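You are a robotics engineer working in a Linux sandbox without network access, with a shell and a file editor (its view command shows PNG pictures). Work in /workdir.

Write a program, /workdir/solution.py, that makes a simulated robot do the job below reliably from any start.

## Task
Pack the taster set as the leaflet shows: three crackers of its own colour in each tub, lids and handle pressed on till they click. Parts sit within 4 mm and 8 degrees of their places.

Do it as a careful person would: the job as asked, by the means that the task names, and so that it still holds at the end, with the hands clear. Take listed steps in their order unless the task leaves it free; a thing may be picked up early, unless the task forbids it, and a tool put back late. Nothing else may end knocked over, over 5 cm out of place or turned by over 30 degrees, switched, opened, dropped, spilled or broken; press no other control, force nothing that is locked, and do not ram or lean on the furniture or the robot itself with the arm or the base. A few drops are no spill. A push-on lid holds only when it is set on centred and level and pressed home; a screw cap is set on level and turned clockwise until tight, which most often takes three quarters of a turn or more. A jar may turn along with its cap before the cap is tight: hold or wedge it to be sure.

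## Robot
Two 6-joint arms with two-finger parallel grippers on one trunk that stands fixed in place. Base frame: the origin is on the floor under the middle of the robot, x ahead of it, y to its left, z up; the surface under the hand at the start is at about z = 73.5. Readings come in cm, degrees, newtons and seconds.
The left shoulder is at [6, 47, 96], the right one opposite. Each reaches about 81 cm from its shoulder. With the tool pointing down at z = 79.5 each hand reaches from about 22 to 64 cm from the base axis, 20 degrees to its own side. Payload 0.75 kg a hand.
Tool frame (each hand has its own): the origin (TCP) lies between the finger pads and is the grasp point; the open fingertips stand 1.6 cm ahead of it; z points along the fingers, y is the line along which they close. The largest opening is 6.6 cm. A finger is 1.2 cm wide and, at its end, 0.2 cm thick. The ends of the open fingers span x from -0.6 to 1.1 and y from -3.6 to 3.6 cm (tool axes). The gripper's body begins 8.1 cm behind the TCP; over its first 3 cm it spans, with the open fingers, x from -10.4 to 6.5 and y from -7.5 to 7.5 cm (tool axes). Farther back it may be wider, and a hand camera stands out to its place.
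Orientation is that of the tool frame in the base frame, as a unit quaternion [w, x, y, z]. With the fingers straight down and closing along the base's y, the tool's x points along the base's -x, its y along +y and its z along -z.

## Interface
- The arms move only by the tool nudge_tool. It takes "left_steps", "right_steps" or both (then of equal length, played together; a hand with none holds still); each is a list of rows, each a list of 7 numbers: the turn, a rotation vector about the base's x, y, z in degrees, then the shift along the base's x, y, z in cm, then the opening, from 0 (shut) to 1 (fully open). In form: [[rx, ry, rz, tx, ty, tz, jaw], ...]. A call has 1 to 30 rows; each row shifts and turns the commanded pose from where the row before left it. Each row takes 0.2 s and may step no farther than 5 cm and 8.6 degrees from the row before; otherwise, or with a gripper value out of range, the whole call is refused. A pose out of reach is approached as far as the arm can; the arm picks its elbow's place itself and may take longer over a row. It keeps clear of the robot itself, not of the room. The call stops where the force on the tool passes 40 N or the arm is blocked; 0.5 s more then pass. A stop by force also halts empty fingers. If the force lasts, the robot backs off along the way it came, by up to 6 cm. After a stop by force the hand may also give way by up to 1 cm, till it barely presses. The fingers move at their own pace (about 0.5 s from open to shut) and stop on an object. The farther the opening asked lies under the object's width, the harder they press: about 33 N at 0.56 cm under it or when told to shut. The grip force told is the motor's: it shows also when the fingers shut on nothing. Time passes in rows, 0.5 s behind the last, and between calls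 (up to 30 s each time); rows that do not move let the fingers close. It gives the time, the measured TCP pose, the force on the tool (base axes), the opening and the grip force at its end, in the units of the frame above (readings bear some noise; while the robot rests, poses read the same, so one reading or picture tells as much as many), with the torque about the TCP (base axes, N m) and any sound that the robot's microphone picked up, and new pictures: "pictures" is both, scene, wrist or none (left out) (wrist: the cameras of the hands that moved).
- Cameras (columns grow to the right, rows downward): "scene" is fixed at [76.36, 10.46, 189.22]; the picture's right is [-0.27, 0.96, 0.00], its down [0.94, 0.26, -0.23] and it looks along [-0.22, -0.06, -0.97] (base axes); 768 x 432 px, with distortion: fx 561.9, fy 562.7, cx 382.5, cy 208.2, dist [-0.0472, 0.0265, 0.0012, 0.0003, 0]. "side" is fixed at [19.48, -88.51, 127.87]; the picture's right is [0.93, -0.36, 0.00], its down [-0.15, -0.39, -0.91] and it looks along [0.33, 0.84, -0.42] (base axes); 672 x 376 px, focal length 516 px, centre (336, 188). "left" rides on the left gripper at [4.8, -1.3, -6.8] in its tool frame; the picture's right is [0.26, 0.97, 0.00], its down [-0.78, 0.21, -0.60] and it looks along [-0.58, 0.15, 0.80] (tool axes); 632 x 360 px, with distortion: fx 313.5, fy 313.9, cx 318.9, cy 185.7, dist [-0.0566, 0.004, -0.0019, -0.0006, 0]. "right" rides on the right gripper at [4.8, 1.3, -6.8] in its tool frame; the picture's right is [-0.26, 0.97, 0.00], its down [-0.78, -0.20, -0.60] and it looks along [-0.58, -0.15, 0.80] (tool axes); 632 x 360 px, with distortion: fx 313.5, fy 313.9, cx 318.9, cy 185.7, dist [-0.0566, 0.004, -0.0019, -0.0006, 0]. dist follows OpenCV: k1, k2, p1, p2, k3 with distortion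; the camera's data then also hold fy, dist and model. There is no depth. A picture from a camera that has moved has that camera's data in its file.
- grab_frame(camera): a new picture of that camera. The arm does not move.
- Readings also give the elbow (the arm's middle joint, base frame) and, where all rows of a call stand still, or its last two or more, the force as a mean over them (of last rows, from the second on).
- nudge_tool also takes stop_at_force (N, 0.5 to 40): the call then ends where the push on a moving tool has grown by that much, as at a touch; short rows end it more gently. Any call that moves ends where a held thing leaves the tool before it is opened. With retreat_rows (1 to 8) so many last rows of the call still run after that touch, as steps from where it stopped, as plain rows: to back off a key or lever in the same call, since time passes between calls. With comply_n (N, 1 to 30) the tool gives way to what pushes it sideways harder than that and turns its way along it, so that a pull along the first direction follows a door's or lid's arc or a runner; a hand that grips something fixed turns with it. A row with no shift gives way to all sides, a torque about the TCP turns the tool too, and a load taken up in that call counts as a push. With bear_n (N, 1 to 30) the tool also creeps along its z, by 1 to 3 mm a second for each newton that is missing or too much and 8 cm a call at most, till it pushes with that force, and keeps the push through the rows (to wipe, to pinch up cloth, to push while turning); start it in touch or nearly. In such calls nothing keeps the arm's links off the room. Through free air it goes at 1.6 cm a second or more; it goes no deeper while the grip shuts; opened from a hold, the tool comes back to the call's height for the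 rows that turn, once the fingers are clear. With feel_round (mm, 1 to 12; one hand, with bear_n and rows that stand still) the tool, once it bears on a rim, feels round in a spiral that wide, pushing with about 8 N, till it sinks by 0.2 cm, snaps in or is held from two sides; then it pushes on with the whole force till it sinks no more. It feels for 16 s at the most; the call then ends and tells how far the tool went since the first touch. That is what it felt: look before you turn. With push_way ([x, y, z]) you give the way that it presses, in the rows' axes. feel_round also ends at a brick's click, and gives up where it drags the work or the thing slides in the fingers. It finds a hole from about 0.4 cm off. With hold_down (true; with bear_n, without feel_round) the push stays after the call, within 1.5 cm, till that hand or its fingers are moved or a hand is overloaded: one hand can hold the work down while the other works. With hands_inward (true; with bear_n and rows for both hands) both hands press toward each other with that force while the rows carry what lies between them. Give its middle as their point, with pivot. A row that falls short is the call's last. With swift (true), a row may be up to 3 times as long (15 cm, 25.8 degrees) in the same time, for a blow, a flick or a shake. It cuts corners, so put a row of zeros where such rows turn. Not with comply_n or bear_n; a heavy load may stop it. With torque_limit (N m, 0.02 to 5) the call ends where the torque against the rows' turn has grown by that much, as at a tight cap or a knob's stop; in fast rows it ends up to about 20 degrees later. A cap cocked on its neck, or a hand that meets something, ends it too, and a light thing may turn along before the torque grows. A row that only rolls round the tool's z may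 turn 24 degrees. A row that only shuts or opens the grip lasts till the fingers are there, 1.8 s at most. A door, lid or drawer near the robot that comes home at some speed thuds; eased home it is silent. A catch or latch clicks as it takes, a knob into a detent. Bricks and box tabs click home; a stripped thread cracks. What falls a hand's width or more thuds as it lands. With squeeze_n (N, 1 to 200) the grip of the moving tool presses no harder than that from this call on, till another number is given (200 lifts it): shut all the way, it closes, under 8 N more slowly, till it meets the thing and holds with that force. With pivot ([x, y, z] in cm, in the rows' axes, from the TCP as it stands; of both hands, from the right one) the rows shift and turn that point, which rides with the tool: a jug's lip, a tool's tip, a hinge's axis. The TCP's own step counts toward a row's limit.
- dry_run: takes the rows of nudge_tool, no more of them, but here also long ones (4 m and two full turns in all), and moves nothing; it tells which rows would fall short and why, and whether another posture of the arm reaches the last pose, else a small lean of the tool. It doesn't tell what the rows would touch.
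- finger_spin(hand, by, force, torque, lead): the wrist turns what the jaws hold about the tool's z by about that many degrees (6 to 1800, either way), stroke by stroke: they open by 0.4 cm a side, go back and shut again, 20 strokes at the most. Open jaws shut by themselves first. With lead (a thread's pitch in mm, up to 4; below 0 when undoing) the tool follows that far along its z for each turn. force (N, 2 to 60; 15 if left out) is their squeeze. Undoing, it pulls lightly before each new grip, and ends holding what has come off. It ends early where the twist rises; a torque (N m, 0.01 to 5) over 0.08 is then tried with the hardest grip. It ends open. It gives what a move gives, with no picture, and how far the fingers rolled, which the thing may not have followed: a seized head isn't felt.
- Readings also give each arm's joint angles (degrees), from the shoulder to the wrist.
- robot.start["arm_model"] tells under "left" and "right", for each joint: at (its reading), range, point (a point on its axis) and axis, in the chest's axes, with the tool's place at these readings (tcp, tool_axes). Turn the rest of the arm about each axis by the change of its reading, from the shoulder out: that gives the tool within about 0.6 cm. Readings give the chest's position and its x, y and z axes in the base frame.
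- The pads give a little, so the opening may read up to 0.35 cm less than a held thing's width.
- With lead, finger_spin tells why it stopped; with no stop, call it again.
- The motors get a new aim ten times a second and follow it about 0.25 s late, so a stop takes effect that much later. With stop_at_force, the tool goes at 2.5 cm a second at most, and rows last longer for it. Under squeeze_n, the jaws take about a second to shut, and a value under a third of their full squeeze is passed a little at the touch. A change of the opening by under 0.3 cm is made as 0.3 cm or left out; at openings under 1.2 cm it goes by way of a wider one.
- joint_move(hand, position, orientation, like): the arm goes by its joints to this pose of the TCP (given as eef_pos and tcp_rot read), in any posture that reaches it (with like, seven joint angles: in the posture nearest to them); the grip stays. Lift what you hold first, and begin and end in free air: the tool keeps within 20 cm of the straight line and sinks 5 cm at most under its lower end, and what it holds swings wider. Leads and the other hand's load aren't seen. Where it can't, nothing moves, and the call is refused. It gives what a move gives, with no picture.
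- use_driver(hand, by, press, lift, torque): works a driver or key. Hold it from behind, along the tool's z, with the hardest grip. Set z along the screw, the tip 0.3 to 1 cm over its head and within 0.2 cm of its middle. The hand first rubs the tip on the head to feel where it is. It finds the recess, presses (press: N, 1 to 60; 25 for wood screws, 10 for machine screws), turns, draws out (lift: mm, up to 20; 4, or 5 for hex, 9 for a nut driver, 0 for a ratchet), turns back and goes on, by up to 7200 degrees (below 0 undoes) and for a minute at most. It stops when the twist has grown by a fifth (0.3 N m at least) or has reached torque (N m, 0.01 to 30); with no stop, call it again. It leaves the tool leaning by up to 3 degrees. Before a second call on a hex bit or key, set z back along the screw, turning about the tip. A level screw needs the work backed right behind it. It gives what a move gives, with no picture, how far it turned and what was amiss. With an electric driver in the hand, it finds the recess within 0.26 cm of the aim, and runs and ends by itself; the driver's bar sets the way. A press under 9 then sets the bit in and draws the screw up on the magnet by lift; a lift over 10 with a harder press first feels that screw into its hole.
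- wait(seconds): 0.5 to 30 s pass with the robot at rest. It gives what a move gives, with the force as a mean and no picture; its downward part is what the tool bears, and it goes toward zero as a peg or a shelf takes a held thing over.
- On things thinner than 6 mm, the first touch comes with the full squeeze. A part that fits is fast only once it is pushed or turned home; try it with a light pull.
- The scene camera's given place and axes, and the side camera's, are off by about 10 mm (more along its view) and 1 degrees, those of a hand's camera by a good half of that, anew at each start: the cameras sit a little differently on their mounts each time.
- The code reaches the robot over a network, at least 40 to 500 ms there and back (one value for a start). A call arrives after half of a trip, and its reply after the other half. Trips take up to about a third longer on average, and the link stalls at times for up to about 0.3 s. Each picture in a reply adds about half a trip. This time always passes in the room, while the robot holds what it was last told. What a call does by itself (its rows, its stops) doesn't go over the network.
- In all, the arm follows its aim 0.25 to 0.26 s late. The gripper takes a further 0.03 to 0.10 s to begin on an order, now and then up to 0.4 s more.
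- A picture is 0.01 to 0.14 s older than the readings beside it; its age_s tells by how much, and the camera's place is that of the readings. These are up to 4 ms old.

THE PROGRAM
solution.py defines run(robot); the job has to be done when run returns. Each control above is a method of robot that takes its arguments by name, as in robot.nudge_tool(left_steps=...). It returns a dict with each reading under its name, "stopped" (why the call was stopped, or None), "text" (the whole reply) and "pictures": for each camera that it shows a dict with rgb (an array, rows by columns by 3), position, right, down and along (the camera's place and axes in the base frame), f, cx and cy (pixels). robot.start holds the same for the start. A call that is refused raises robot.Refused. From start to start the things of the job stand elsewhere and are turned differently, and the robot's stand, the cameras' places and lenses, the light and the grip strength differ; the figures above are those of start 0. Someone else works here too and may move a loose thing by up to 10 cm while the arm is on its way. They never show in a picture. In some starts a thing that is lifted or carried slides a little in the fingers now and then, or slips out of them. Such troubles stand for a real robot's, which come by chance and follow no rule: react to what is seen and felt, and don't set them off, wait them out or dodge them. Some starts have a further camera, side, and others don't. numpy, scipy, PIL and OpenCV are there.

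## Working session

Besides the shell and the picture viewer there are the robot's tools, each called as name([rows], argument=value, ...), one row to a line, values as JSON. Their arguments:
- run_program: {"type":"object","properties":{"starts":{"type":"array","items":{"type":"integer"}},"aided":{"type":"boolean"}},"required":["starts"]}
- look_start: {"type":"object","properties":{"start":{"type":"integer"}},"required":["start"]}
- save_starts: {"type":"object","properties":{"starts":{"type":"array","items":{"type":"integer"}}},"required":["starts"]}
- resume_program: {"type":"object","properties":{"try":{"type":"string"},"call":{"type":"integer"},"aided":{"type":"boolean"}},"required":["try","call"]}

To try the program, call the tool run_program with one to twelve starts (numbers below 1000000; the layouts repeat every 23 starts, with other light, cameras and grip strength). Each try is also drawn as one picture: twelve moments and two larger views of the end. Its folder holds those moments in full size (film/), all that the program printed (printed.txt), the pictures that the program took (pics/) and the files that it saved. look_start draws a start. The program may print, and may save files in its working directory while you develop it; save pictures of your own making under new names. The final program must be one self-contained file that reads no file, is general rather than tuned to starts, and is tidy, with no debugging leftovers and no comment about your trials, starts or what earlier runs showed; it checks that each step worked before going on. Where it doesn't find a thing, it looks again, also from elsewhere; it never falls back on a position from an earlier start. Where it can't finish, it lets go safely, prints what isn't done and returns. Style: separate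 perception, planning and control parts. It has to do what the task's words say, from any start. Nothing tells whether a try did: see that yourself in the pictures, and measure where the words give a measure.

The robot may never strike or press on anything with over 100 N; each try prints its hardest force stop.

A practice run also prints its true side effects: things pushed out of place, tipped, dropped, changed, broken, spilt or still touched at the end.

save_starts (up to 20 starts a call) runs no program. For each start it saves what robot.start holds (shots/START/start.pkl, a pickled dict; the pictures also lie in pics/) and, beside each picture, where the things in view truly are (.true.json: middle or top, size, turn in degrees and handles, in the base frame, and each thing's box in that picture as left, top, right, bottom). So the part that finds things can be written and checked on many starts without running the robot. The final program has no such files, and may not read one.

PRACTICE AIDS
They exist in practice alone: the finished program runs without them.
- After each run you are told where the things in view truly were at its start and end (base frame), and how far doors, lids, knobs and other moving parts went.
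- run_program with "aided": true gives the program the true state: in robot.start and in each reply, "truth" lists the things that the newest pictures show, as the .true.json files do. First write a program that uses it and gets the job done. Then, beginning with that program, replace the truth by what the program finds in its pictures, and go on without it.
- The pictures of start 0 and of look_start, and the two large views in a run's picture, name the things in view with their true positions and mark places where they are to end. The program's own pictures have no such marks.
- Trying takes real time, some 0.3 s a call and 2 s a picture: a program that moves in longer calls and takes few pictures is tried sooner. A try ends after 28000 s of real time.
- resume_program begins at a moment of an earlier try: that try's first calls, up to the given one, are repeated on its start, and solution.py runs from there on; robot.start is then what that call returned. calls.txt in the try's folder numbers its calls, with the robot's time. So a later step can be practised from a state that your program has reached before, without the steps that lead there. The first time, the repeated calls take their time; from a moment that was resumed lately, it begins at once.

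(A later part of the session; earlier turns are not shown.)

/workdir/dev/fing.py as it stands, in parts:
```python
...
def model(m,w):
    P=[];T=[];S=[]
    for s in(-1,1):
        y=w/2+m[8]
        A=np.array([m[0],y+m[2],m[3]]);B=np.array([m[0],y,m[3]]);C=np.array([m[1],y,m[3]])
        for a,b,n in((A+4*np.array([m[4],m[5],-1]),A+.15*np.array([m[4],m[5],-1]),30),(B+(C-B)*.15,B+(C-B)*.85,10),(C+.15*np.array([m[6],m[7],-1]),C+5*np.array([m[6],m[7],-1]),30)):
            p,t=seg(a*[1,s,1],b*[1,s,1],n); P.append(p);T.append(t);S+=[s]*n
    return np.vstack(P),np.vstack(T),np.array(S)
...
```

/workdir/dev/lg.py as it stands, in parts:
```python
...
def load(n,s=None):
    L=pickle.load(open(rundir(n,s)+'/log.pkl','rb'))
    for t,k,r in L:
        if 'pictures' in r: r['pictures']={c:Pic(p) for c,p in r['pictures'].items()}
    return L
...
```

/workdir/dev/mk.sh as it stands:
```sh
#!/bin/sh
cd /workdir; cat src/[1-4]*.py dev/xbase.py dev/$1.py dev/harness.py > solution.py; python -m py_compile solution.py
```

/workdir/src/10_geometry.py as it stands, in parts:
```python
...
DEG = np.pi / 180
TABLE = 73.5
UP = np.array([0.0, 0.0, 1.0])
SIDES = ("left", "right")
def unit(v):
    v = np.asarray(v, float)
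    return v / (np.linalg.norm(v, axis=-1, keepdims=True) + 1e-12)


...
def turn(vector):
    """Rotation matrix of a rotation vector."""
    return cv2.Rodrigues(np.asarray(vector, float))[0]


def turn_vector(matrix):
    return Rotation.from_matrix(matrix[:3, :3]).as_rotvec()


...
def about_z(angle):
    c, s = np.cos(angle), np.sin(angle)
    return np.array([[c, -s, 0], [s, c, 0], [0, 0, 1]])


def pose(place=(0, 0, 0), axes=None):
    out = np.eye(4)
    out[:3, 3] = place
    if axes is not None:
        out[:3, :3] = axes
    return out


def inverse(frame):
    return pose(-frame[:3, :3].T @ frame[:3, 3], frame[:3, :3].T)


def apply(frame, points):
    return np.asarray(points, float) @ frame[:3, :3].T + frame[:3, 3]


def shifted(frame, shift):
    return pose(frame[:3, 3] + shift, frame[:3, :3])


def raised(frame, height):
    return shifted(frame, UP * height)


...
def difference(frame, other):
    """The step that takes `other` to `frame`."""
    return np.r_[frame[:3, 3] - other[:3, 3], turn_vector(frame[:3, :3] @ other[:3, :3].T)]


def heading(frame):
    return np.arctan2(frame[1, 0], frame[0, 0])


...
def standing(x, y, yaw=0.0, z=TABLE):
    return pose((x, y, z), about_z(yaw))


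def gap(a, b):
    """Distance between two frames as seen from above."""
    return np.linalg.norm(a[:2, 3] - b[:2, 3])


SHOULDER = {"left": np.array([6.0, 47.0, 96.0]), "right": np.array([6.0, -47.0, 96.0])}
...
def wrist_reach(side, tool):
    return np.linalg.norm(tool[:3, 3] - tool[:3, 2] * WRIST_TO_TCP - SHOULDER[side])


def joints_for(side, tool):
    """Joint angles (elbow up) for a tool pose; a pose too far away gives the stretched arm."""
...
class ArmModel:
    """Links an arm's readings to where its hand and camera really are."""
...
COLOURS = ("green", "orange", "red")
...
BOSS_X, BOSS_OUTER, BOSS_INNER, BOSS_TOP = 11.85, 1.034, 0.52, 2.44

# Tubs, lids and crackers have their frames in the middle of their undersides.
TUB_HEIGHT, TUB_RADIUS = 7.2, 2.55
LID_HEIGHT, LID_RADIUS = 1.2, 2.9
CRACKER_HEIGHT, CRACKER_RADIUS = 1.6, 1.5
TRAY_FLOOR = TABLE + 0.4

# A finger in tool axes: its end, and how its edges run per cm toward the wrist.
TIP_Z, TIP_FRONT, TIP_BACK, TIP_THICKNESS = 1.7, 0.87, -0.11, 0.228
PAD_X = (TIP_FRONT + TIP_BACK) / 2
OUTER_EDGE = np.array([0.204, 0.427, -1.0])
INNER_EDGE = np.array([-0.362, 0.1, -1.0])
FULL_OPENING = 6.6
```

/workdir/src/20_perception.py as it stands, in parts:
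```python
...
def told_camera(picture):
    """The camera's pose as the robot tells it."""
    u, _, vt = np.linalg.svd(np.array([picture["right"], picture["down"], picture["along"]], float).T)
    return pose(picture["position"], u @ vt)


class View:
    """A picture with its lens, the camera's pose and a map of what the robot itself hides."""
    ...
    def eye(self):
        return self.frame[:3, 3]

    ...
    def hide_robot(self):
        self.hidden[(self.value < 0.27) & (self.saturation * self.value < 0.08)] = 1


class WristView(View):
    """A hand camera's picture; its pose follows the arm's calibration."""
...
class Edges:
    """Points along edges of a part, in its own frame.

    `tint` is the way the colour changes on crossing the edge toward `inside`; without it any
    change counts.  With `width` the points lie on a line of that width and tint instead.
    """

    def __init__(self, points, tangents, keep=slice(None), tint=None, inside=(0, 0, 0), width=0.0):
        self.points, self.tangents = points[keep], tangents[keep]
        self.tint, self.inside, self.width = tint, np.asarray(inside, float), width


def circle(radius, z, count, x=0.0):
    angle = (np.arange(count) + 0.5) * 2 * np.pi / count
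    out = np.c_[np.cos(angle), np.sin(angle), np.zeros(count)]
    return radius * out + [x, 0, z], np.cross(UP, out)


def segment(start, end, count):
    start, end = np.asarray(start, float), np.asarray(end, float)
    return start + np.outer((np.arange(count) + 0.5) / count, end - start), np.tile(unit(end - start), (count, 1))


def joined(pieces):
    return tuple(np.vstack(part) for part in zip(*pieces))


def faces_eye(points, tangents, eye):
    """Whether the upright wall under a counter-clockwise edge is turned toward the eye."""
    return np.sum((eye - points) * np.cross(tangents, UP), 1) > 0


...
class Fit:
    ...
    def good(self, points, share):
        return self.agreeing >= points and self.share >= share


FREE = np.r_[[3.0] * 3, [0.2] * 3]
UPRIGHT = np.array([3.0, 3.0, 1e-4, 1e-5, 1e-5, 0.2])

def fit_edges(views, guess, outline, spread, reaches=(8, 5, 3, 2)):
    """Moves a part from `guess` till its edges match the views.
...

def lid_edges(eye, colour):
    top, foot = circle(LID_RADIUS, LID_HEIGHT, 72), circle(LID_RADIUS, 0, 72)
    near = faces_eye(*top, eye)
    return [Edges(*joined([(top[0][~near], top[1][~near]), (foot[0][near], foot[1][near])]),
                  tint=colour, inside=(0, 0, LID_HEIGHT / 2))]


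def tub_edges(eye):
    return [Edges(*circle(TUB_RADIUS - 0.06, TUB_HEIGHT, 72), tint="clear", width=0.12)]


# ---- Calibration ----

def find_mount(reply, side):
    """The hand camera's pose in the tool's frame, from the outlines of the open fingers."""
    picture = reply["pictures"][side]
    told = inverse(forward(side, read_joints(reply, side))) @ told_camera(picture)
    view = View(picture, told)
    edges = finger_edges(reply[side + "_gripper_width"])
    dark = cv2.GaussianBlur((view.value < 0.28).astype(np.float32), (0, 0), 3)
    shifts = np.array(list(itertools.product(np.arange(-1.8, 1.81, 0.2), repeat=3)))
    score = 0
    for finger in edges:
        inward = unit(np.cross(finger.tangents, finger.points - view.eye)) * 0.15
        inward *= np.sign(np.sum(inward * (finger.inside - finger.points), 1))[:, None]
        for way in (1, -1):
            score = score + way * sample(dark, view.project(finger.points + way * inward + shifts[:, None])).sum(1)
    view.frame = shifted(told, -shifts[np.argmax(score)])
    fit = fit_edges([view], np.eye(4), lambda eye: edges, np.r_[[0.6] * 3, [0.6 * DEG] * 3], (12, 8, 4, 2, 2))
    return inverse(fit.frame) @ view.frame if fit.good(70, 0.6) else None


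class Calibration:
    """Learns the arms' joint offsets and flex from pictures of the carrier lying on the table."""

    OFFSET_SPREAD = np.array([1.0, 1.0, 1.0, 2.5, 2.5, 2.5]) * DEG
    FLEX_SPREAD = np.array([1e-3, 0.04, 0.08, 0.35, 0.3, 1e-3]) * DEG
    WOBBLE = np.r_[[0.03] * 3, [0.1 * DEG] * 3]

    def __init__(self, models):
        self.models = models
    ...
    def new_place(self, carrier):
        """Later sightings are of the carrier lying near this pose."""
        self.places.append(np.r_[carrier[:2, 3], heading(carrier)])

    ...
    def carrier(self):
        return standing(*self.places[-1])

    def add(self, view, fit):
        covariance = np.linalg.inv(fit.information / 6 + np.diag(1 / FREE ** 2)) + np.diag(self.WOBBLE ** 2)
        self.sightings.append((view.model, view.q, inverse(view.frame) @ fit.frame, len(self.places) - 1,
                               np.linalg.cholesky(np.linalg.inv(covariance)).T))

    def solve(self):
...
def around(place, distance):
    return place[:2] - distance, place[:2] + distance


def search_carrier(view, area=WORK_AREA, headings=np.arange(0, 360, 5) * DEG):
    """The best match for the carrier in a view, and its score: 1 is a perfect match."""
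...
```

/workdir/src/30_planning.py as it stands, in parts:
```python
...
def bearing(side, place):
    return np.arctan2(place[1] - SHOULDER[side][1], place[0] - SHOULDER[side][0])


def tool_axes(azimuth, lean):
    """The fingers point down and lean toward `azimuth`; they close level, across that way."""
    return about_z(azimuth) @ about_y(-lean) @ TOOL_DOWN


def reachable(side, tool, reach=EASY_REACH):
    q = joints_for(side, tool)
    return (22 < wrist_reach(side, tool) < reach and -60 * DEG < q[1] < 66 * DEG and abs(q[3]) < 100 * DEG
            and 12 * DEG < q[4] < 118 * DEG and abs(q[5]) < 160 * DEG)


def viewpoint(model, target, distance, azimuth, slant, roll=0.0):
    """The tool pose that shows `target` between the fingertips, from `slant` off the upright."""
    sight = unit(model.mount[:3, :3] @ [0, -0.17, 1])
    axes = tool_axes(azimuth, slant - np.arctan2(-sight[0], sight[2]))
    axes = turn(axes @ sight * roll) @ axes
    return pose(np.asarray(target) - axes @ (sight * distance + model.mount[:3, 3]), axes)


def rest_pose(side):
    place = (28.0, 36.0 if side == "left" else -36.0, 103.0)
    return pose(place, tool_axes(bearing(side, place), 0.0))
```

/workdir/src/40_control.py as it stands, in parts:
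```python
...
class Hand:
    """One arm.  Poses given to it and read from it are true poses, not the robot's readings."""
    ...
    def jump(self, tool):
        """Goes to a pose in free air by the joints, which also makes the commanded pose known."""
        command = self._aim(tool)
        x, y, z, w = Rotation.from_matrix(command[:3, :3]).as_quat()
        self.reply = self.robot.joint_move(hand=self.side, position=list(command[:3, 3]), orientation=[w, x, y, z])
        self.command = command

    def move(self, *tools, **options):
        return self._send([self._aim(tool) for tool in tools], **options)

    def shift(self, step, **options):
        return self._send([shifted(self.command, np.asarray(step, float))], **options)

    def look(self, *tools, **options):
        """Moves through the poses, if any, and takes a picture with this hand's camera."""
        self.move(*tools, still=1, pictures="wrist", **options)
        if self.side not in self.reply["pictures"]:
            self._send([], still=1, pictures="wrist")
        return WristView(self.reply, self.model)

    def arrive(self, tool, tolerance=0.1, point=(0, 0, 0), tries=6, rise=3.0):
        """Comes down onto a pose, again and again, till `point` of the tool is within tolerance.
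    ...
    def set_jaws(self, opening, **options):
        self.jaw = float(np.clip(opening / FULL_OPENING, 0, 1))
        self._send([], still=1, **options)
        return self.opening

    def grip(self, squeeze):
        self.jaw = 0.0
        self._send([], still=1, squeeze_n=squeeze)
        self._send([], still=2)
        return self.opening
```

View /workdir/v/a.png

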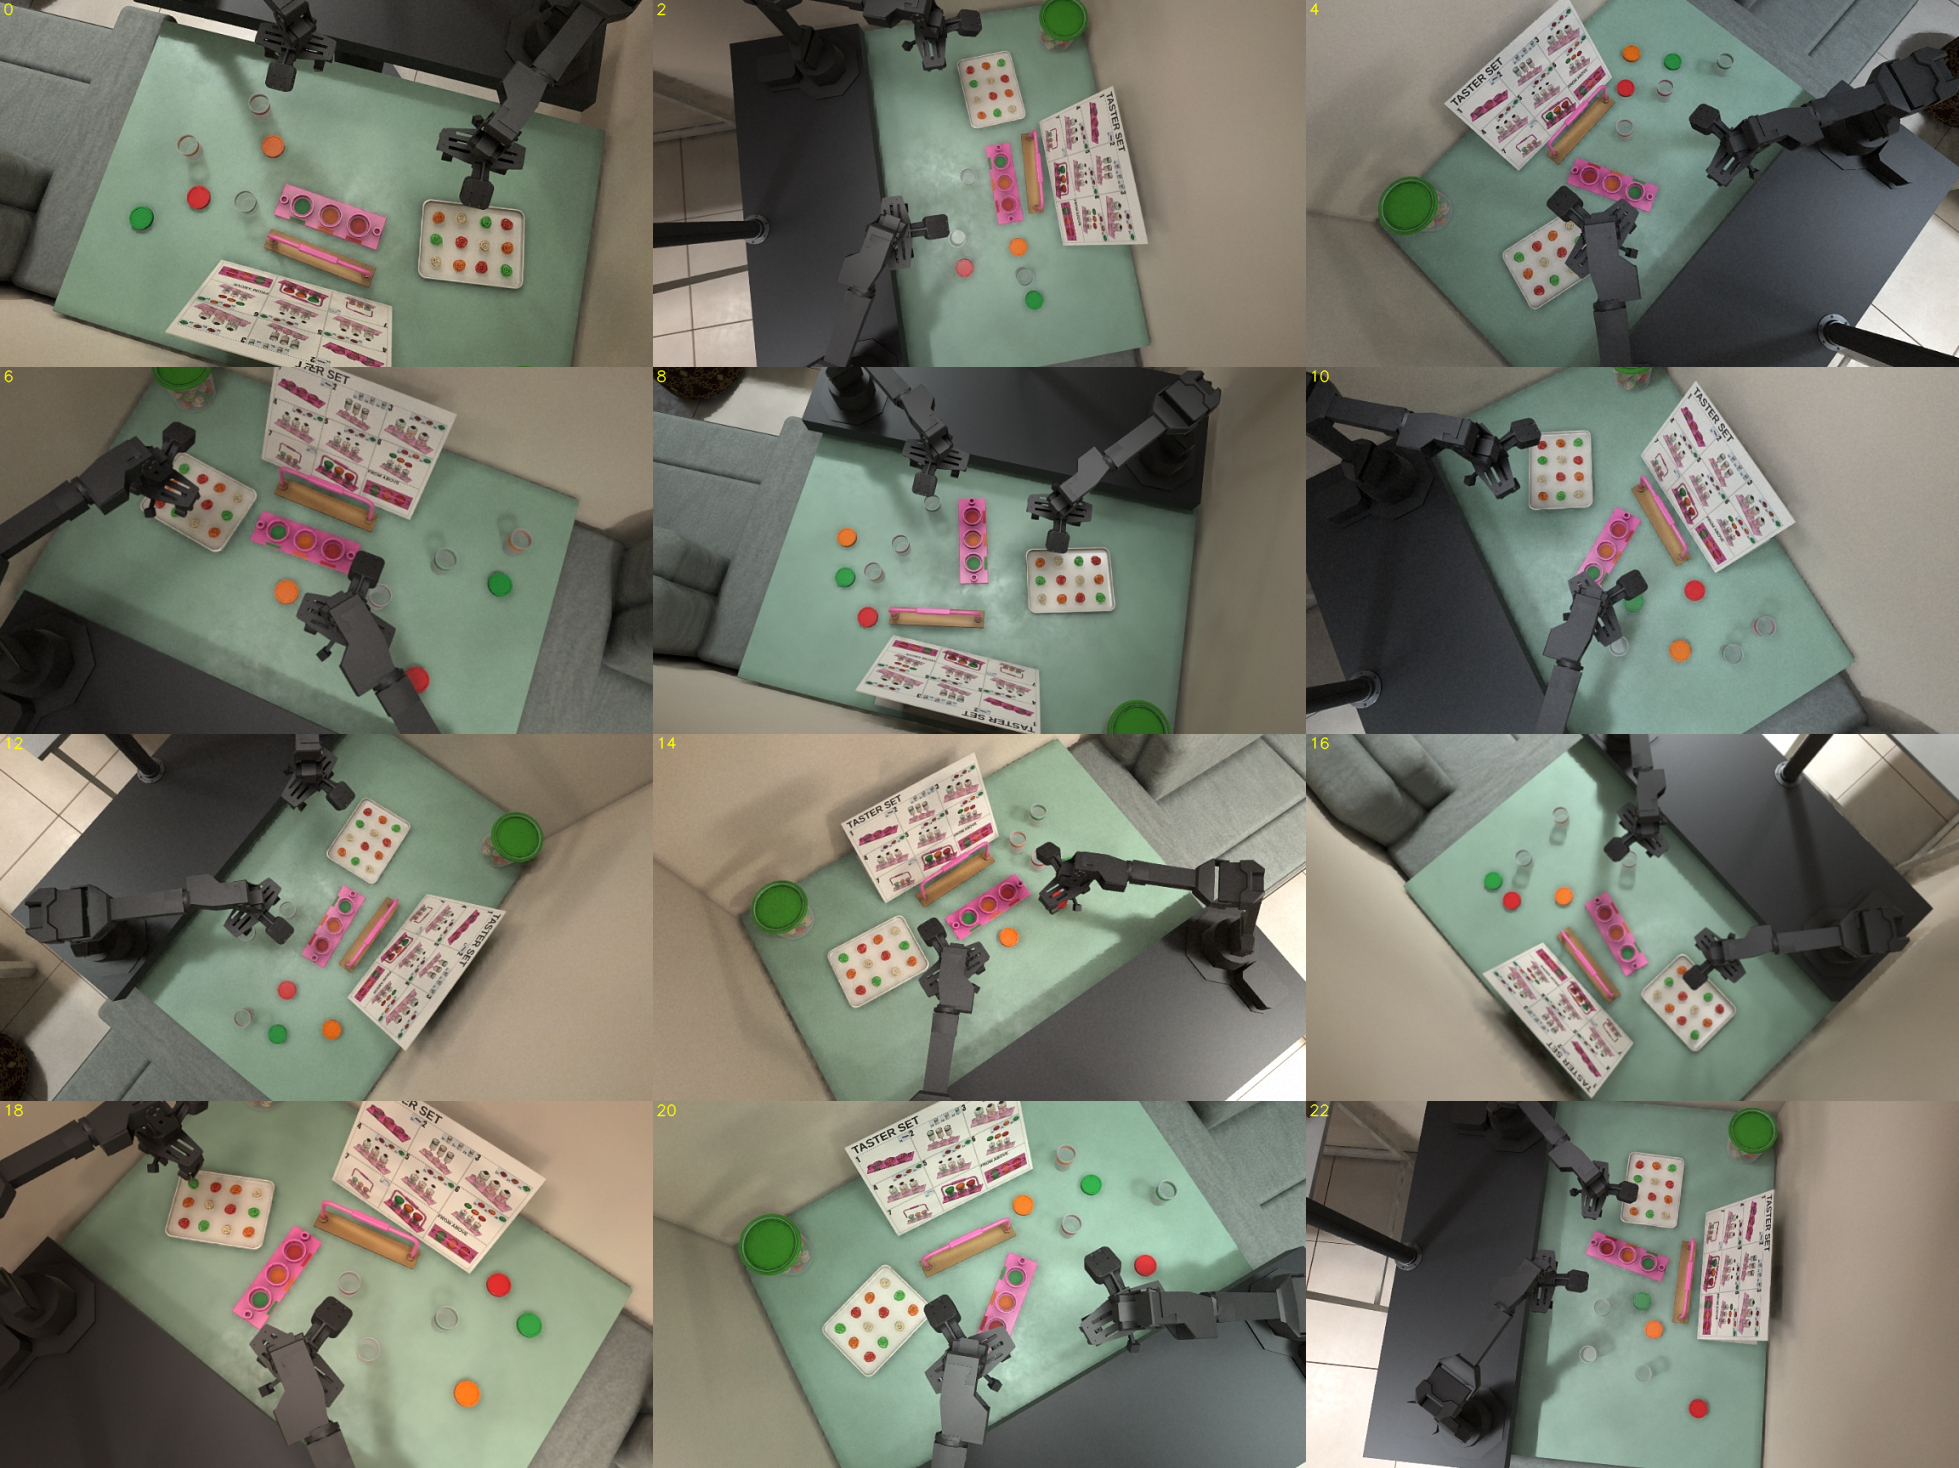

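```bash
cd /workdir; python - <<'E'
p='src/10_geometry.py'; s=open(p).read()
a=s.index("# Tubs, lids and crackers have"); b=s.index("# A finger in tool axes")
s=s[:a]+'''# Tubs, lids and crackers have their frames in the middle of their undersides.
TUB_HEIGHT, TUB_RADIUS, TUB_FOOT = 7.17, 2.57, 2.15
TUB_RIM = (2.513, 7.08)
TUB_BAND = ((2.452, 4.86), (2.51, 6.02))
LID_HEIGHT, LID_RADIUS = 1.15, 2.85
CRACKER_HEIGHT, CRACKER_RADIUS = 1.6, 1.5
TRAY_FLOOR = TABLE + 0.4

# The handle's frame lies midway between the ends of its legs, with x along the bar.
HANDLE_HEIGHT, HANDLE_RADIUS, HANDLE_BEND = 11.35, 0.458, 2.28
HANDLE_GRIP = (4.2, 0.555, 0.62)
STAND = (13.47, 2.42, 0.8)

'''+s[b:]
open(p,'w').write(s)

p='src/20_perception.py'; s=open(p).read()
s=s.replace('''    `tint` is the way the colour changes on crossing the edge toward `inside`; without it any
    change counts.  With `width` the points lie on a line of that width and tint instead.
    """

    def __init__(self, points, tangents, keep=slice(None), tint=None, inside=(0, 0, 0), width=0.0):
        self.points, self.tangents = points[keep], tangents[keep]
        self.tint, self.inside, self.width = tint, np.asarray(inside, float), width
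''','''    `tint` is the way the colour changes on crossing the edge toward `inside`; without it any
    change counts.  With `width` the points lie on a line of that width and tint instead.
    """

    def __init__(self, points, tangents, keep=slice(None), tint=None, inside=(0, 0, 0), width=0.0):
        self.points, self.tangents = points[keep], tangents[keep]
        self.inside = np.broadcast_to(np.asarray(inside, float), points.shape)[keep]
        self.tint, self.width = tint, width
''')
a=s.index("def lid_edges"); b=s.index("# ---- Calibration ----")
s=s[:a]+'''def lid_edges(eye, colour):
    """The lid's outline: of each of its two rims, the part that lies beyond the other."""
    pieces = []
    for radius, z, way in ((LID_RADIUS - 0.035, LID_HEIGHT, 1), (LID_RADIUS, 0, -1)):
        points, tangents = circle(radius, z, 72)
        keep = faces_eye(points, tangents, eye) != (way * (eye[2] - z) > 0)
        pieces.append((points[keep], tangents[keep]))
    return [Edges(*joined(pieces), tint=colour, inside=(0, 0, LID_HEIGHT / 2))]


def tub_edges(eye, colour):
    """The bright rim and both edges of the band, which also shows through the wall."""
    pieces = [Edges(*circle(*TUB_RIM, 72), tint="clear", width=0.12)]
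    for (radius, z), way in zip(TUB_BAND, (1, -1)):
        points, tangents = circle(radius, z, 60)
        breadth = np.sum(unit(eye - points) * np.cross(tangents, UP), 1)
        pieces.append(Edges(points, tangents, np.abs(breadth) > 0.15, colour, points + way * UP))
    return pieces


def handle_edges(eye, sunk=0.0):
    """The handle's outline, without the lowest `sunk` cm of its legs."""
    length, half_width, half_height = HANDLE_GRIP
    angle = (np.arange(8) + 0.5) * np.pi / 16
    x, z = BOSS_X - HANDLE_BEND, HANDLE_HEIGHT - HANDLE_BEND
    pieces = []
    for end in (-1, 1):
        pieces += [segment((end * BOSS_X, 0, sunk + 0.5), (end * BOSS_X, 0, z), 24),
                   segment((end * x, 0, HANDLE_HEIGHT), (end * (length + 0.5), 0, HANDLE_HEIGHT), 12),
                   (np.c_[end * (x + HANDLE_BEND * np.cos(angle)), 0 * angle, z + HANDLE_BEND * np.sin(angle)],
                    np.c_[-end * np.sin(angle), 0 * angle, np.cos(angle)])]
    middle, tangents = joined(pieces)
    across = unit(np.cross(tangents, eye - middle)) * HANDLE_RADIUS
    pieces = [Edges(middle + way * across, tangents, tint="pink", inside=middle) for way in (-1, 1)]
    middle, tangents = segment((0.4 - length, 0, HANDLE_HEIGHT), (length - 0.4, 0, HANDLE_HEIGHT), 20)
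    corner = np.sign(np.cross(tangents, eye - middle)) * [0, half_width, half_height]
    return pieces + [Edges(middle + way * corner, tangents, tint="pink", inside=middle) for way in (-1, 1)]


def stand_edges(eye):
    length, width, top = STAND
    corners = [(-length, -width, top), (length, -width, top), (length, width, top), (-length, width, top)]
    points, tangents = joined(segment(corners[k], corners[(k + 1) % 4], (40, 10)[k % 2]) for k in range(4))
    points[faces_eye(points, tangents, eye), 2] = 0.16
    return [Edges(points, tangents, tint="orange", inside=(0, 0, top / 2))]


'''+s[b:]
s=s.replace('''UPRIGHT = np.array([3.0, 3.0, 1e-4, 1e-5, 1e-5, 0.2])''','''UPRIGHT = np.array([3.0, 3.0, 0.2, 1e-5, 1e-5, 0.2])''')
open(p,'w').write(s)

p='src/30_planning.py'; s=open(p).read()
s+='''

# ---- Keeping clear of things ----
# An obstacle is an upright post on the table: x, y, radius and the z of its top.

def posts(frame, xs, radius, top):
    """A row of posts along a frame's x axis."""
    points = apply(frame, np.outer(xs, [1, 0, 0]))
    return np.c_[points[:, :2], np.full(len(points), radius), points[:, 2] + top]


def hand_points(opening):
    """Points on the fingers, camera and body of a hand, in tool axes."""
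    depth = np.array([0, 1, 2, 3, 4.5, 6, 8])
    y = opening / 2 + TIP_THICKNESS + OUTER_EDGE[1] * depth
    fingers = [np.c_[x, side * y, TIP_Z - depth] for side in (-1, 1)
               for x in (TIP_FRONT + OUTER_EDGE[0] * depth, TIP_BACK + INNER_EDGE[0] * depth)]
    body = list(itertools.product(np.linspace(-10.4, 6.5, 9), np.linspace(-7.5, 7.5, 7), [-8.1]))
    camera = list(itertools.product((3.5, 6.5), (-2.8, 0, 2.8), [-6.2]))
    return np.vstack(fingers + [body, camera])


def beside(points, obstacles):
    """How far each point is from each obstacle as seen from above."""
    return np.linalg.norm(points[:, None, :2] - obstacles[:, :2], axis=2) - obstacles[:, 2]


def clearance(points, obstacles):
    return np.maximum(beside(points, obstacles), points[:, 2:] - obstacles[:, 3]).min(initial=10.0)


def lift_needed(points, obstacles, margin):
    """How far the points must rise to pass the table and the obstacles by a margin."""
    short = np.where(beside(points, obstacles) < margin, obstacles[:, 3] - points[:, 2:], -np.inf)
    return max(short.max(initial=-np.inf), TABLE - points[:, 2].min()) + margin


def route(side, start, goal, points, obstacles, margin=2.5):
    """Tool poses from start to goal: straight up, round the shoulder above everything, straight down."""
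    ends = np.array([start[:3, 3], goal[:3, 3]])
    radii = np.linalg.norm(ends[:, :2] - SHOULDER[side][:2], axis=1)
    bearings = [bearing(side, end) for end in ends]
    first, last = (about_z(-angle) @ tool[:3, :3] for angle, tool in zip(bearings, (start, goal)))
    rolls = [np.arctan2(-axes[0, 1], axes[1, 1]) for axes in (first, last)]
    first, last = about_z(-rolls[0]) @ first, about_z(-rolls[1]) @ last
    swing = turn_vector(last @ first.T)
    turning = abs(bearings[1] + rolls[1] - bearings[0] - rolls[0]) + np.linalg.norm(swing)
    shares = np.linspace(0, 1, int(max(1.3 * gap(start, goal) / 3.5, turning / (7.5 * DEG))) + 2)
    tools = []
    for share in shares:
        radius, angle, roll, z = (a + share * (b - a) for a, b in (radii, bearings, rolls, ends[:, 2]))
        place = np.r_[SHOULDER[side][:2] + radius * np.array([np.cos(angle), np.sin(angle)]), z]
        tools.append(pose(place, about_z(angle + roll) @ turn(swing * share) @ first))
    lifts = np.array([max(lift_needed(apply(tool, points), obstacles, margin), 0) for tool in tools])
    lifts = (lifts - 2.0 * np.maximum(np.abs(np.subtract.outer(*[np.arange(len(tools))] * 2)) - 1, 0)).max(1)
    tools = [raised(tool, lift) for tool, lift in zip(tools, lifts)]
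    return tools[:1] * 2 * int(lifts[0] > 0.5) + tools[1:] + [tools[-1], goal] * int(lifts[-1] > 0)


# ---- Choosing a grasp ----

def grasp_pose(point, azimuth, lean, depth):
    """The tool pose that puts the middle of the pads, `depth` behind the fingertips, on a point."""
    axes = tool_axes(azimuth, lean)
    return pose(np.asarray(point) - axes @ [PAD_X - 0.08 * depth, 0, TIP_Z - depth], axes)


def strain(side, tool):
    """A cost for working at a pose: it grows near the end of the reach and with an odd wrist."""
    if not (reachable(side, tool, 59.0) and reachable(side, raised(tool, 8), 59.5)):
        return np.inf
    q = joints_for(side, tool)
    return (max(wrist_reach(side, tool) - 54.5, 0) ** 2 / 6 + (max(28 * DEG - q[4], 0) / (10 * DEG)) ** 2
            + (q[3] / (45 * DEG)) ** 2 + (q[5] / (90 * DEG)) ** 2)


def crowding(points, obstacles, wanted=1.5, least=0.3):
    """A cost for coming near obstacles."""
    room = clearance(points, obstacles)
    return np.inf if room < least else 3 * max(wanted - room, 0) ** 2
'''
open(p,'w').write(s)
E
cat src/40_control.py | sed -n 1,20p >/dev/null
cat > dev/xbase.py <<'E'

def truth(name):
    t=[v for k,v in LOG.truth.items() if all(w in k for w in name.split())][0]
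    return standing(*t['centre'][:2],t['yaw']*DEG,t['foot_top_z'][0])
def tell(name):
    for t in LOG.newest:
        if all(w in t['name'] for w in name.split()): print('   T',t['name'],t['centre'],'yaw',t['yaw'],'tilt',t['tilt'],t['foot_top_z'])
def extra(h):
    t=h.reply['text']; keys=('clock','left','right','chest')
    return [l for l in t.split('\n') if not l.startswith(keys) and l],{k:v for k,v in h.reply.items() if not k.startswith(keys+('text','pictures','truth')) and v}
def dd(a,b): return difference(a,b)*np.r_[1,1,1,[57.3]*3]
def st(h,tag=''): print(tag,'p',h.pose[:3,3],'F',h.force,'w',h.opening,h.reply[h.side+'_grasp_force'],*[e for e in extra(h) if e])
class XJob:
    def __init__(s,robot):
        s.robot=robot; s.models={k:ArmModel(k) for k in SIDES}; s.hands={k:Hand(robot,s.models[k]) for k in SIDES}
        s.cal=Calibration(s.models)
        for k in SIDES:
            s.models[k].mount=find_mount(robot.start,k); s.hands[k].jump(rest_pose(k))
        p=robot.grab_frame(camera='scene')['pictures']['scene']; v=View(p,told_camera(p)); v.hide_robot()
        c,sc=search_carrier(v); print('carrier',c[:2,3],heading(c)/DEG,sc); s.cal.new_place(c)
    def calibrate(s,side,views=((34,0,40,0),(34,35,35,20),(34,-35,45,-20),(33,10,22,-25),(36,-10,55,25))):
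        h=s.hands[side]
        for d,az,sl,roll in views:
            c=s.cal.carrier
            for more in range(0,30,3):
                T=viewpoint(h.model,c[:3,3],d,bearing(side,c[:3,3])+az*DEG,(sl+more)*DEG,roll*DEG)
                if reachable(side,T): break
            v=h.look(T); g,sc=search_carrier(v,around(c[:3,3],8),heading(c)+np.arange(-12,13,3)*DEG)
            f=fit_edges([v],g,carrier_edges,FREE,(12,8,5,3,2,2))
            print(side,round(sc,2),f.agreeing,round(f.share,2),'diff',dd(f.frame,c))
            if f.good(120,.6): s.cal.add(v,f); r=s.cal.solve()
        print(' off',h.model.offsets/DEG,'flex',h.model.flex/DEG,'car',s.cal.carrier[:2,3],heading(s.cal.carrier)/DEG)
        h.move(rest_pose(side))
E
cat > dev/harness.py <<'E'

# ---- development harness ----
import pickle as _pk, traceback as _tb, io as _io, base64 as _b64, zlib as _zl, time as _time
np.set_printoptions(precision=2, suppress=True, linewidth=220)
class _Log:
    def __init__(s, robot):
        s._r = robot; s.start = robot.start; s.Refused = robot.Refused; s.log = [('skipped', {}, {})] * _FROM; s.truth = {}; s.newest = []; s.refused = 0
        s._add('start', {}, robot.start)
    def _add(s, name, k, r):
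        for t in r.get('truth') or []:
            if 'cracker' not in t['name']: s.truth[t['name']] = t
        if r.get('truth'): s.newest = r['truth']
        for c, p in (r.get('pictures') or {}).items(): p['_id'] = (len(s.log), c)
        r = dict(r)
        r['pictures'] = {c: dict(p, rgb=cv2.imencode('.png', p['rgb'], [cv2.IMWRITE_PNG_COMPRESSION, 1])[1]) for c, p in (r.get('pictures') or {}).items()}
        s.log.append((name, k, r))
    def __getattr__(s, name):
        f = getattr(s._r, name)
        def g(**k):
            try: r = f(**k)
            except s.Refused as e:
                s.log.append((name, k, {'refused': str(e)})); print('REFUSED', e); raise
            s._add(name, k, r); return r
        return g
_NOTES = []
def note(tag, **k): _NOTES.append((len(LOG.log) - 1, tag, k))
_print = print
def print(*a, **k): _print('[%d]' % (len(LOG.log) - 1), *a, **k)
_vi = View.__init__
def _vinit(s, picture, frame): _vi(s, picture, frame); s.id = picture.get('_id')
View.__init__ = _vinit
_wi = WristView.__init__
def _winit(s, reply, model):
    _wi(s, reply, model); _MODELS[model.side] = model
    note('view', id=s.id, offsets=model.offsets.copy(), flex=model.flex.copy(), mount=model.mount.copy())
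WristView.__init__ = _winit
_MODELS = {}
class _P(_pk.Pickler):
    def persistent_id(s, o):
        if o is LOG: return 'robot'
        if isinstance(o, type) and o.__module__ == View.__module__: return 'class ' + o.__name__
        if isinstance(o, dict) and 'rgb' in o: return 'none'
    def reducer_override(s, o):
        if not isinstance(o, type) and type(o).__module__ == View.__module__ and o is not LOG: return type(o).__new__, (type(o),), o.__dict__
        return NotImplemented
class _U(_pk.Unpickler):
    def persistent_load(s, p): return LOG if p == 'robot' else None if p == 'none' else globals()[p[6:]]
def checkpoint(state, tag=''):
    b = _io.BytesIO(); _P(b).dump((state, LOG.truth)); note('checkpoint', data=_b64.b64encode(_zl.compress(b.getvalue())).decode()); print('CHECKPOINT', tag)
def resumed():
    if not _STATE: return None
    state, LOG.truth = _U(_io.BytesIO(_zl.decompress(_b64.b64decode(_STATE)))).load()
    return state
_run = run
def run(robot):
    global LOG
    LOG = _Log(robot); t0 = _time.time()
    try: _run(LOG)
    except Exception: print(_tb.format_exc())
    finally:
        print('real s', round(_time.time() - t0), 'cpu', round(_time.process_time()))
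        _pk.dump(LOG.log, open('log.pkl', 'wb'))
        _pk.dump((_NOTES, {k: (m.offsets, m.flex, m.mount) for k, m in _MODELS.items()}), open('notes.pkl', 'wb'))
E
cat > dev/mk.py <<'E'
"""mk.py EXPERIMENT|job [RUN[_START] CALL]"""
import sys,glob,pickle,py_compile
a=sys.argv[1:]; parts=sorted(glob.glob('/workdir/src/*.py'))
s=''.join(open(f).read() for f in parts)
if a[0]!='final':
    s+=open('/workdir/dev/xbase.py').read()+open(f'/workdir/dev/{a[0]}.py').read()
    st,fr='',0
    if len(a)>1:
        r=a[1].split('_'); d=sorted(glob.glob('/workdir/runs/%03d_start%s'%(int(r[0]),r[1] if len(r)>1 else '*')))[0]; fr=int(a[2])
        N=pickle.load(open(d+'/notes.pkl','rb'))[0]; c={i:k['data'] for i,t,k in N if t=='checkpoint'}
        if fr not in c: sys.exit(f'checkpoints: {list(c)}')
        st=c[fr]
    s+=f'\n_STATE={st!r}\n_FROM={fr}\n'+open('/workdir/dev/harness.py').read()
open('/workdir/solution.py','w').write(s); py_compile.compile('/workdir/solution.py',doraise=True)
E
rm dev/mk.sh
cat > dev/x5.py <<'E'
NONE=np.zeros((0,4))
def go(h,goal,obs,load=np.zeros((0,3)),**k):
    h.trim=np.r_[0,0,h.SAG,0,0,0]
    return route(h.side,h.pose,goal,np.vstack([hand_points(h.opening),load]),obs)
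def obstacles(skip=()):
    o=[posts(standing(67.4,3.4,np.pi/2),np.linspace(-12,12,13),1.5,12.8)]
    for c in COLOURS:
        if c+' tub' not in skip: o.append(posts(truth(c+' taster tub'),[0],2.6,7.2))
        if c+' lid' not in skip: o.append(posts(truth(c+' lid'),[0],2.9,1.2))
    if 'carrier' not in skip: o.append(posts(truth('carrier'),np.linspace(-10,10,9),4.3,2.5))
    return np.vstack(o)
def run(robot):
    j=XJob(robot); j.calibrate('left'); j.calibrate('right')
    R,L=j.hands['right'],j.hands['left']
    # survey views
    for h,ts in((R,((45,-35),(48,-15),(62,-30))),(L,((50,33),(62,5)))):
        for t in ts:
            for sl in range(25,70,5):
                T=viewpoint(h.model,np.r_[t,TABLE],42,bearing(h.side,t),sl*DEG)
                if reachable(h.side,T): break
            h.look(T); print('survey',t,sl,T[:3,3])
        h.move(rest_pose(h.side))
    # table touch
    for h,p,lean in((R,(32,-15),0),(R,(34,-10),25),(L,(33,14),0)):
        T=grasp_pose(np.r_[p,TABLE+1.2],bearing(h.side,p),lean*DEG,0)
        h.move(*go(h,T,obstacles())); h.set_jaws(4.0); print('arrive',h.arrive(T))
        for k in range(9):
            h.shift((0,0,-.25)); tips=apply(h.pose,[[x,y*2,TIP_Z] for x in(TIP_FRONT,TIP_BACK) for y in(-1,1)])
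            print('tips',tips[:,2]-TABLE,'F',h.force)
        h.shift((0,0,5)); h.set_jaws(6.6)
        if h is L or lean: h.move(*go(h,rest_pose(h.side),obstacles()))
    checkpoint(j)
    # carrier
    c=j.cal.carrier; best=(np.inf,)
    for side in SIDES:
        for da in range(-60,61,10):
            for lean in range(5,41,5):
                az=bearing(side,c[:3,3])+da*DEG; T=grasp_pose(c[:3,3]+[0,0,1.5],az,lean*DEG,.35)
                if abs(np.cos(az-heading(c)))<.5: continue
                for yaw in(90,-90):
                    G=standing(29,0,yaw*DEG); T2=G@inverse(c)@T; cost=strain(side,T)+strain(side,T2)+(lean/25)**2
                    if cost<best[0]: best=(cost,side,T,T2,G,da,lean)
    _,side,T,T2,G,da,lean=best; h=j.hands[side]; print('carrier plan',side,da,lean,best[0])
    v=h.look(*go(h,raised(T,9),obstacles())); f=fit_edges([v],c,carrier_edges,FREE); print('fit',f.agreeing,f.share,dd(f.frame,c))
    T=shifted(T,f.frame[:3,3]-c[:3,3]); print('arrive',h.arrive(raised(T,2.5),.15)); h.look(); h.shift((0,0,-2.5),speed=1); print(dd(h.pose,T)); h.grip(25); st(h,'grip')
    held=inverse(h.pose)@f.frame; load=apply(held,[[x,y,0] for x in np.linspace(-13,13,9) for y in(-4,4)])
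    h.shift((0,0,4),speed=1.5); v=h.look(); f=fit_edges([v],v.tool@held,carrier_edges,FREE); print('held',f.agreeing,f.share,dd(f.frame,v.tool@held)); tell('carrier')
    T2=G@inverse(held); h.move(*go(h,raised(T2,2.5),obstacles(['carrier']),load),speed=3); print('arrive',h.arrive(raised(T2,1.2),.3)); h.shift((0,0,-1.4),speed=.5); st(h,'down'); h.set_jaws(6.6); h.shift((0,0,6),speed=2)
    v=h.look(viewpoint(h.model,G[:3,3],30,bearing(side,G[:3,3]),30*DEG)); f=fit_edges([v],G,carrier_edges,FREE,(12,8,5,3,2)); print('placed',f.agreeing,f.share,dd(f.frame,G)); tell('carrier')
    j.cal.new_place(f.frame); j.cal.add(v,f); h.move(rest_pose(side))
    for k in SIDES: j.calibrate(k,((28,0,20,0),(26,40,35,0),(26,-30,40,0)))
    checkpoint(j)
E
python dev/mk.py x5
```

```text
(no output)
```

run_program(starts=[15], aided=true)

```text
start 15: the program ran to its end; ended at 153 s after 100 calls; force stops 1, the hardest at 45 N; side effects: none; picture: runs/012_start15/film.png
truly, at the start (base frame, cm): pink tub carrier middle [45.3, 3.0, 74.7], turned 178.0 degrees; green taster tub middle [42.6, -25.7, 77.1], turned 43.0 degrees; green wheel cracker middle [44.6, 33.2, 74.7], turned -163.0 degrees; green wheel cracker middle [43.8, 20.2, 74.7], turned 109.0 degrees; green wheel cracker middle [56.7, 32.6, 74.7], turned -119.0 degrees; orange taster tub middle [50.4, -37.4, 77.1], turned -163.0 degrees; orange wheel cracker middle [39.2, 23.0, 74.7], turned -127.0 degrees; orange wheel cracker middle [52.1, 35.2, 74.7], turned 56.0 degrees; orange wheel cracker middle [51.4, 22.7, 74.7], turned 39.0 degrees; red taster tub middle [54.5, -26.7, 77.1], turned 42.0 degrees; red wheel cracker middle [47.0, 37.7, 74.7], turned 53.0 degrees; red wheel cracker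 middle [46.7, 25.6, 74.7], turned -45.0 degrees; red wheel cracker middle [53.8, 27.5, 74.7], turned 142.0 degrees; green taster lid middle [69.8, -39.4, 74.1], turned 50.0 degrees; orange taster lid middle [68.8, -17.4, 74.1], turned 1.0 degrees; red taster lid middle [45.6, -9.9, 74.1], turned -35.0 degrees
truly, at the end (base frame, cm): pink tub carrier middle [28.9, -0.5, 74.7], turned 90.0 degrees; green taster tub middle [42.6, -25.7, 77.1], turned 43.0 degrees; green wheel cracker middle [44.6, 33.2, 74.7], turned -163.0 degrees; green wheel cracker middle [43.8, 20.2, 74.7], turned 109.0 degrees; green wheel cracker middle [56.7, 32.6, 74.7], turned -119.0 degrees; orange taster tub middle [50.4, -37.4, 77.1], turned -163.0 degrees; orange wheel cracker middle [39.2, 23.0, 74.7], turned -127.0 degrees; orange wheel cracker middle [52.1, 35.2, 74.7], turned 56.0 degrees; orange wheel cracker middle [51.4, 22.7, 74.7], turned 39.0 degrees; red taster tub middle [54.5, -26.7, 77.1], turned 42.0 degrees; red wheel cracker middle [47.0, 37.7, 74.7], turned 53.0 degrees; red wheel cracker middle [46.7, 25.6, 74.7], turned -45.0 degrees; red wheel cracker middle [53.8, 27.5, 74.7], turned 142.0 degrees; green taster lid middle [69.8, -39.4, 74.1], turned 50.0 degrees; orange taster lid middle [68.8, -17.4, 74.1], turned 1.0 degrees; red taster lid middle [45.6, -9.9, 74.1], turned -35.0 degrees
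rive [-0.02 -0.04  0.03]
[47] tips [0.63 0.65 1.04 1.06] F [-1.6 -2.3  4.3]
[48] tips [0.56 0.56 0.97 0.98] F [-0.9 -2.   4.4]
[49] tips [0.31 0.32 0.72 0.73] F [-1.6 -2.3  5.4]
[50] tips [0.03 0.04 0.44 0.45] F [-2.3 -2.4  6.4]
[51] tips [0.03 0.04 0.45 0.45] F [-2.7 -5.8 10.5]
[52] tips [0.03 0.03 0.44 0.44] F [-6.3 -9.7 18.8]
[53] tips [0.03 0.02 0.45 0.44] F [ -8.5 -11.8  26.2]
[54] tips [0.03 0.01 0.44 0.43] F [ -9.3 -15.8  32.2]
[55] tips [0.06 0.03 0.48 0.45] F [-1.5 -1.2  2.1]
[63] arrive [0.02 0.03 0.  ]
[64] tips [0.98 0.98 0.98 0.99] F [-0.2 -1.1  4.5]
[65] tips [0.64 0.65 0.64 0.65] F [-2.1  1.7  4.5]
[66] tips [0.29 0.3  0.29 0.3 ] F [-2.7  3.   5.2]
[67] tips [0.09 0.1  0.09 0.1 ] F [-3.6  4.9  7. ]
[68] tips [0.09 0.08 0.09 0.08] F [-4.7  6.5 13.6]
[69] tips [0.09 0.08 0.09 0.08] F [-6.4  8.7 18. ]
[70] tips [0.08 0.07 0.08 0.07] F [-7.5 11.5 24.5]
[71] tips [0.08 0.07 0.08 0.07] F [-8.1  9.6 28.9]
[72] tips [0.08 0.07 0.08 0.07] F [-9.3 12.1 33.2]
[75] CHECKPOINT 
[75] carrier plan left 20 10 0.9635499732427023
[76] fit 223 0.9449152542372882 [-0.08 -0.03  0.18 -0.1   0.05 -0.07]
[78] arrive [-0.03 -0.02 -0.04]
[80] [-0.06 -0.01 -0.06  0.12  0.49  0.36]
[82] grip p [45.27  3.25 76.5 ] F [ 0.1 -0.2  6.1] w 5.74 25.1 ['stops so far: 1, the hardest at 45 N'] {'stops so far': '1, the hardest at 45 N'}
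[84] held 150 0.746268656716418 [ 0.05 -0.06  0.02 -0.56 -1.37  0.2 ]
[84]    T pink tub carrier [44.8, 3.6, 76.3] yaw 179.0 tilt 1 [74.9, 77.6]
[87] arrive [-0.08 -0.15  0.19]
[88] down p [28.84 -0.25 76.48] F [-3.6  4.7  8.5] w 5.74 25.1 ['stops so far: 1, the hardest at 45 N'] {'stops so far': '1, the hardest at 45 N'}
[91] placed 343 0.9449035812672176 [-0.23 -0.17  0.11  0.05 -0.03  0.36]
[91]    T pink tub carrier [28.9, -0.5, 74.7] yaw 90.0 tilt 0 [73.5, 76.0]
[93] left 0.88 330 0.91 diff [ 0.02  0.02  0.09 -0.03  0.1  -0.18]
[94] left 0.81 269 0.94 diff [-0.04 -0.01  0.01 -0.07  0.3   0.03]
[95] left 0.71 368 0.96 diff [0.01 0.04 0.08 0.09 0.02 0.02]
[95]  off [-1.19  0.3  -0.    4.01  0.71 -0.25] flex [ 0.   -0.02 -0.08 -0.13 -0.03 -0.  ] car [28.84 -0.2 ] 90.18318986498656
[97] right 0.86 363 0.91 diff [-0.05 -0.05 -0.06  0.5  -0.03  0.23]
[98] right 0.74 367 0.96 diff [ 0.07  0.03  0.07  0.35 -0.22 -0.  ]
[99] right 0.8 303 0.96 diff [-0.1   0.01 -0.02  0.29  0.34  0.07]
[99]  off [ 0.93  0.44 -0.33 -2.12 -0.12  2.39] flex [ 0.   -0.01 -0.05 -0.38  0.18  0.  ] car [28.83 -0.31] 90.27814029851213
[100] CHECKPOINT 
[100] real s 141 cpu 4
```

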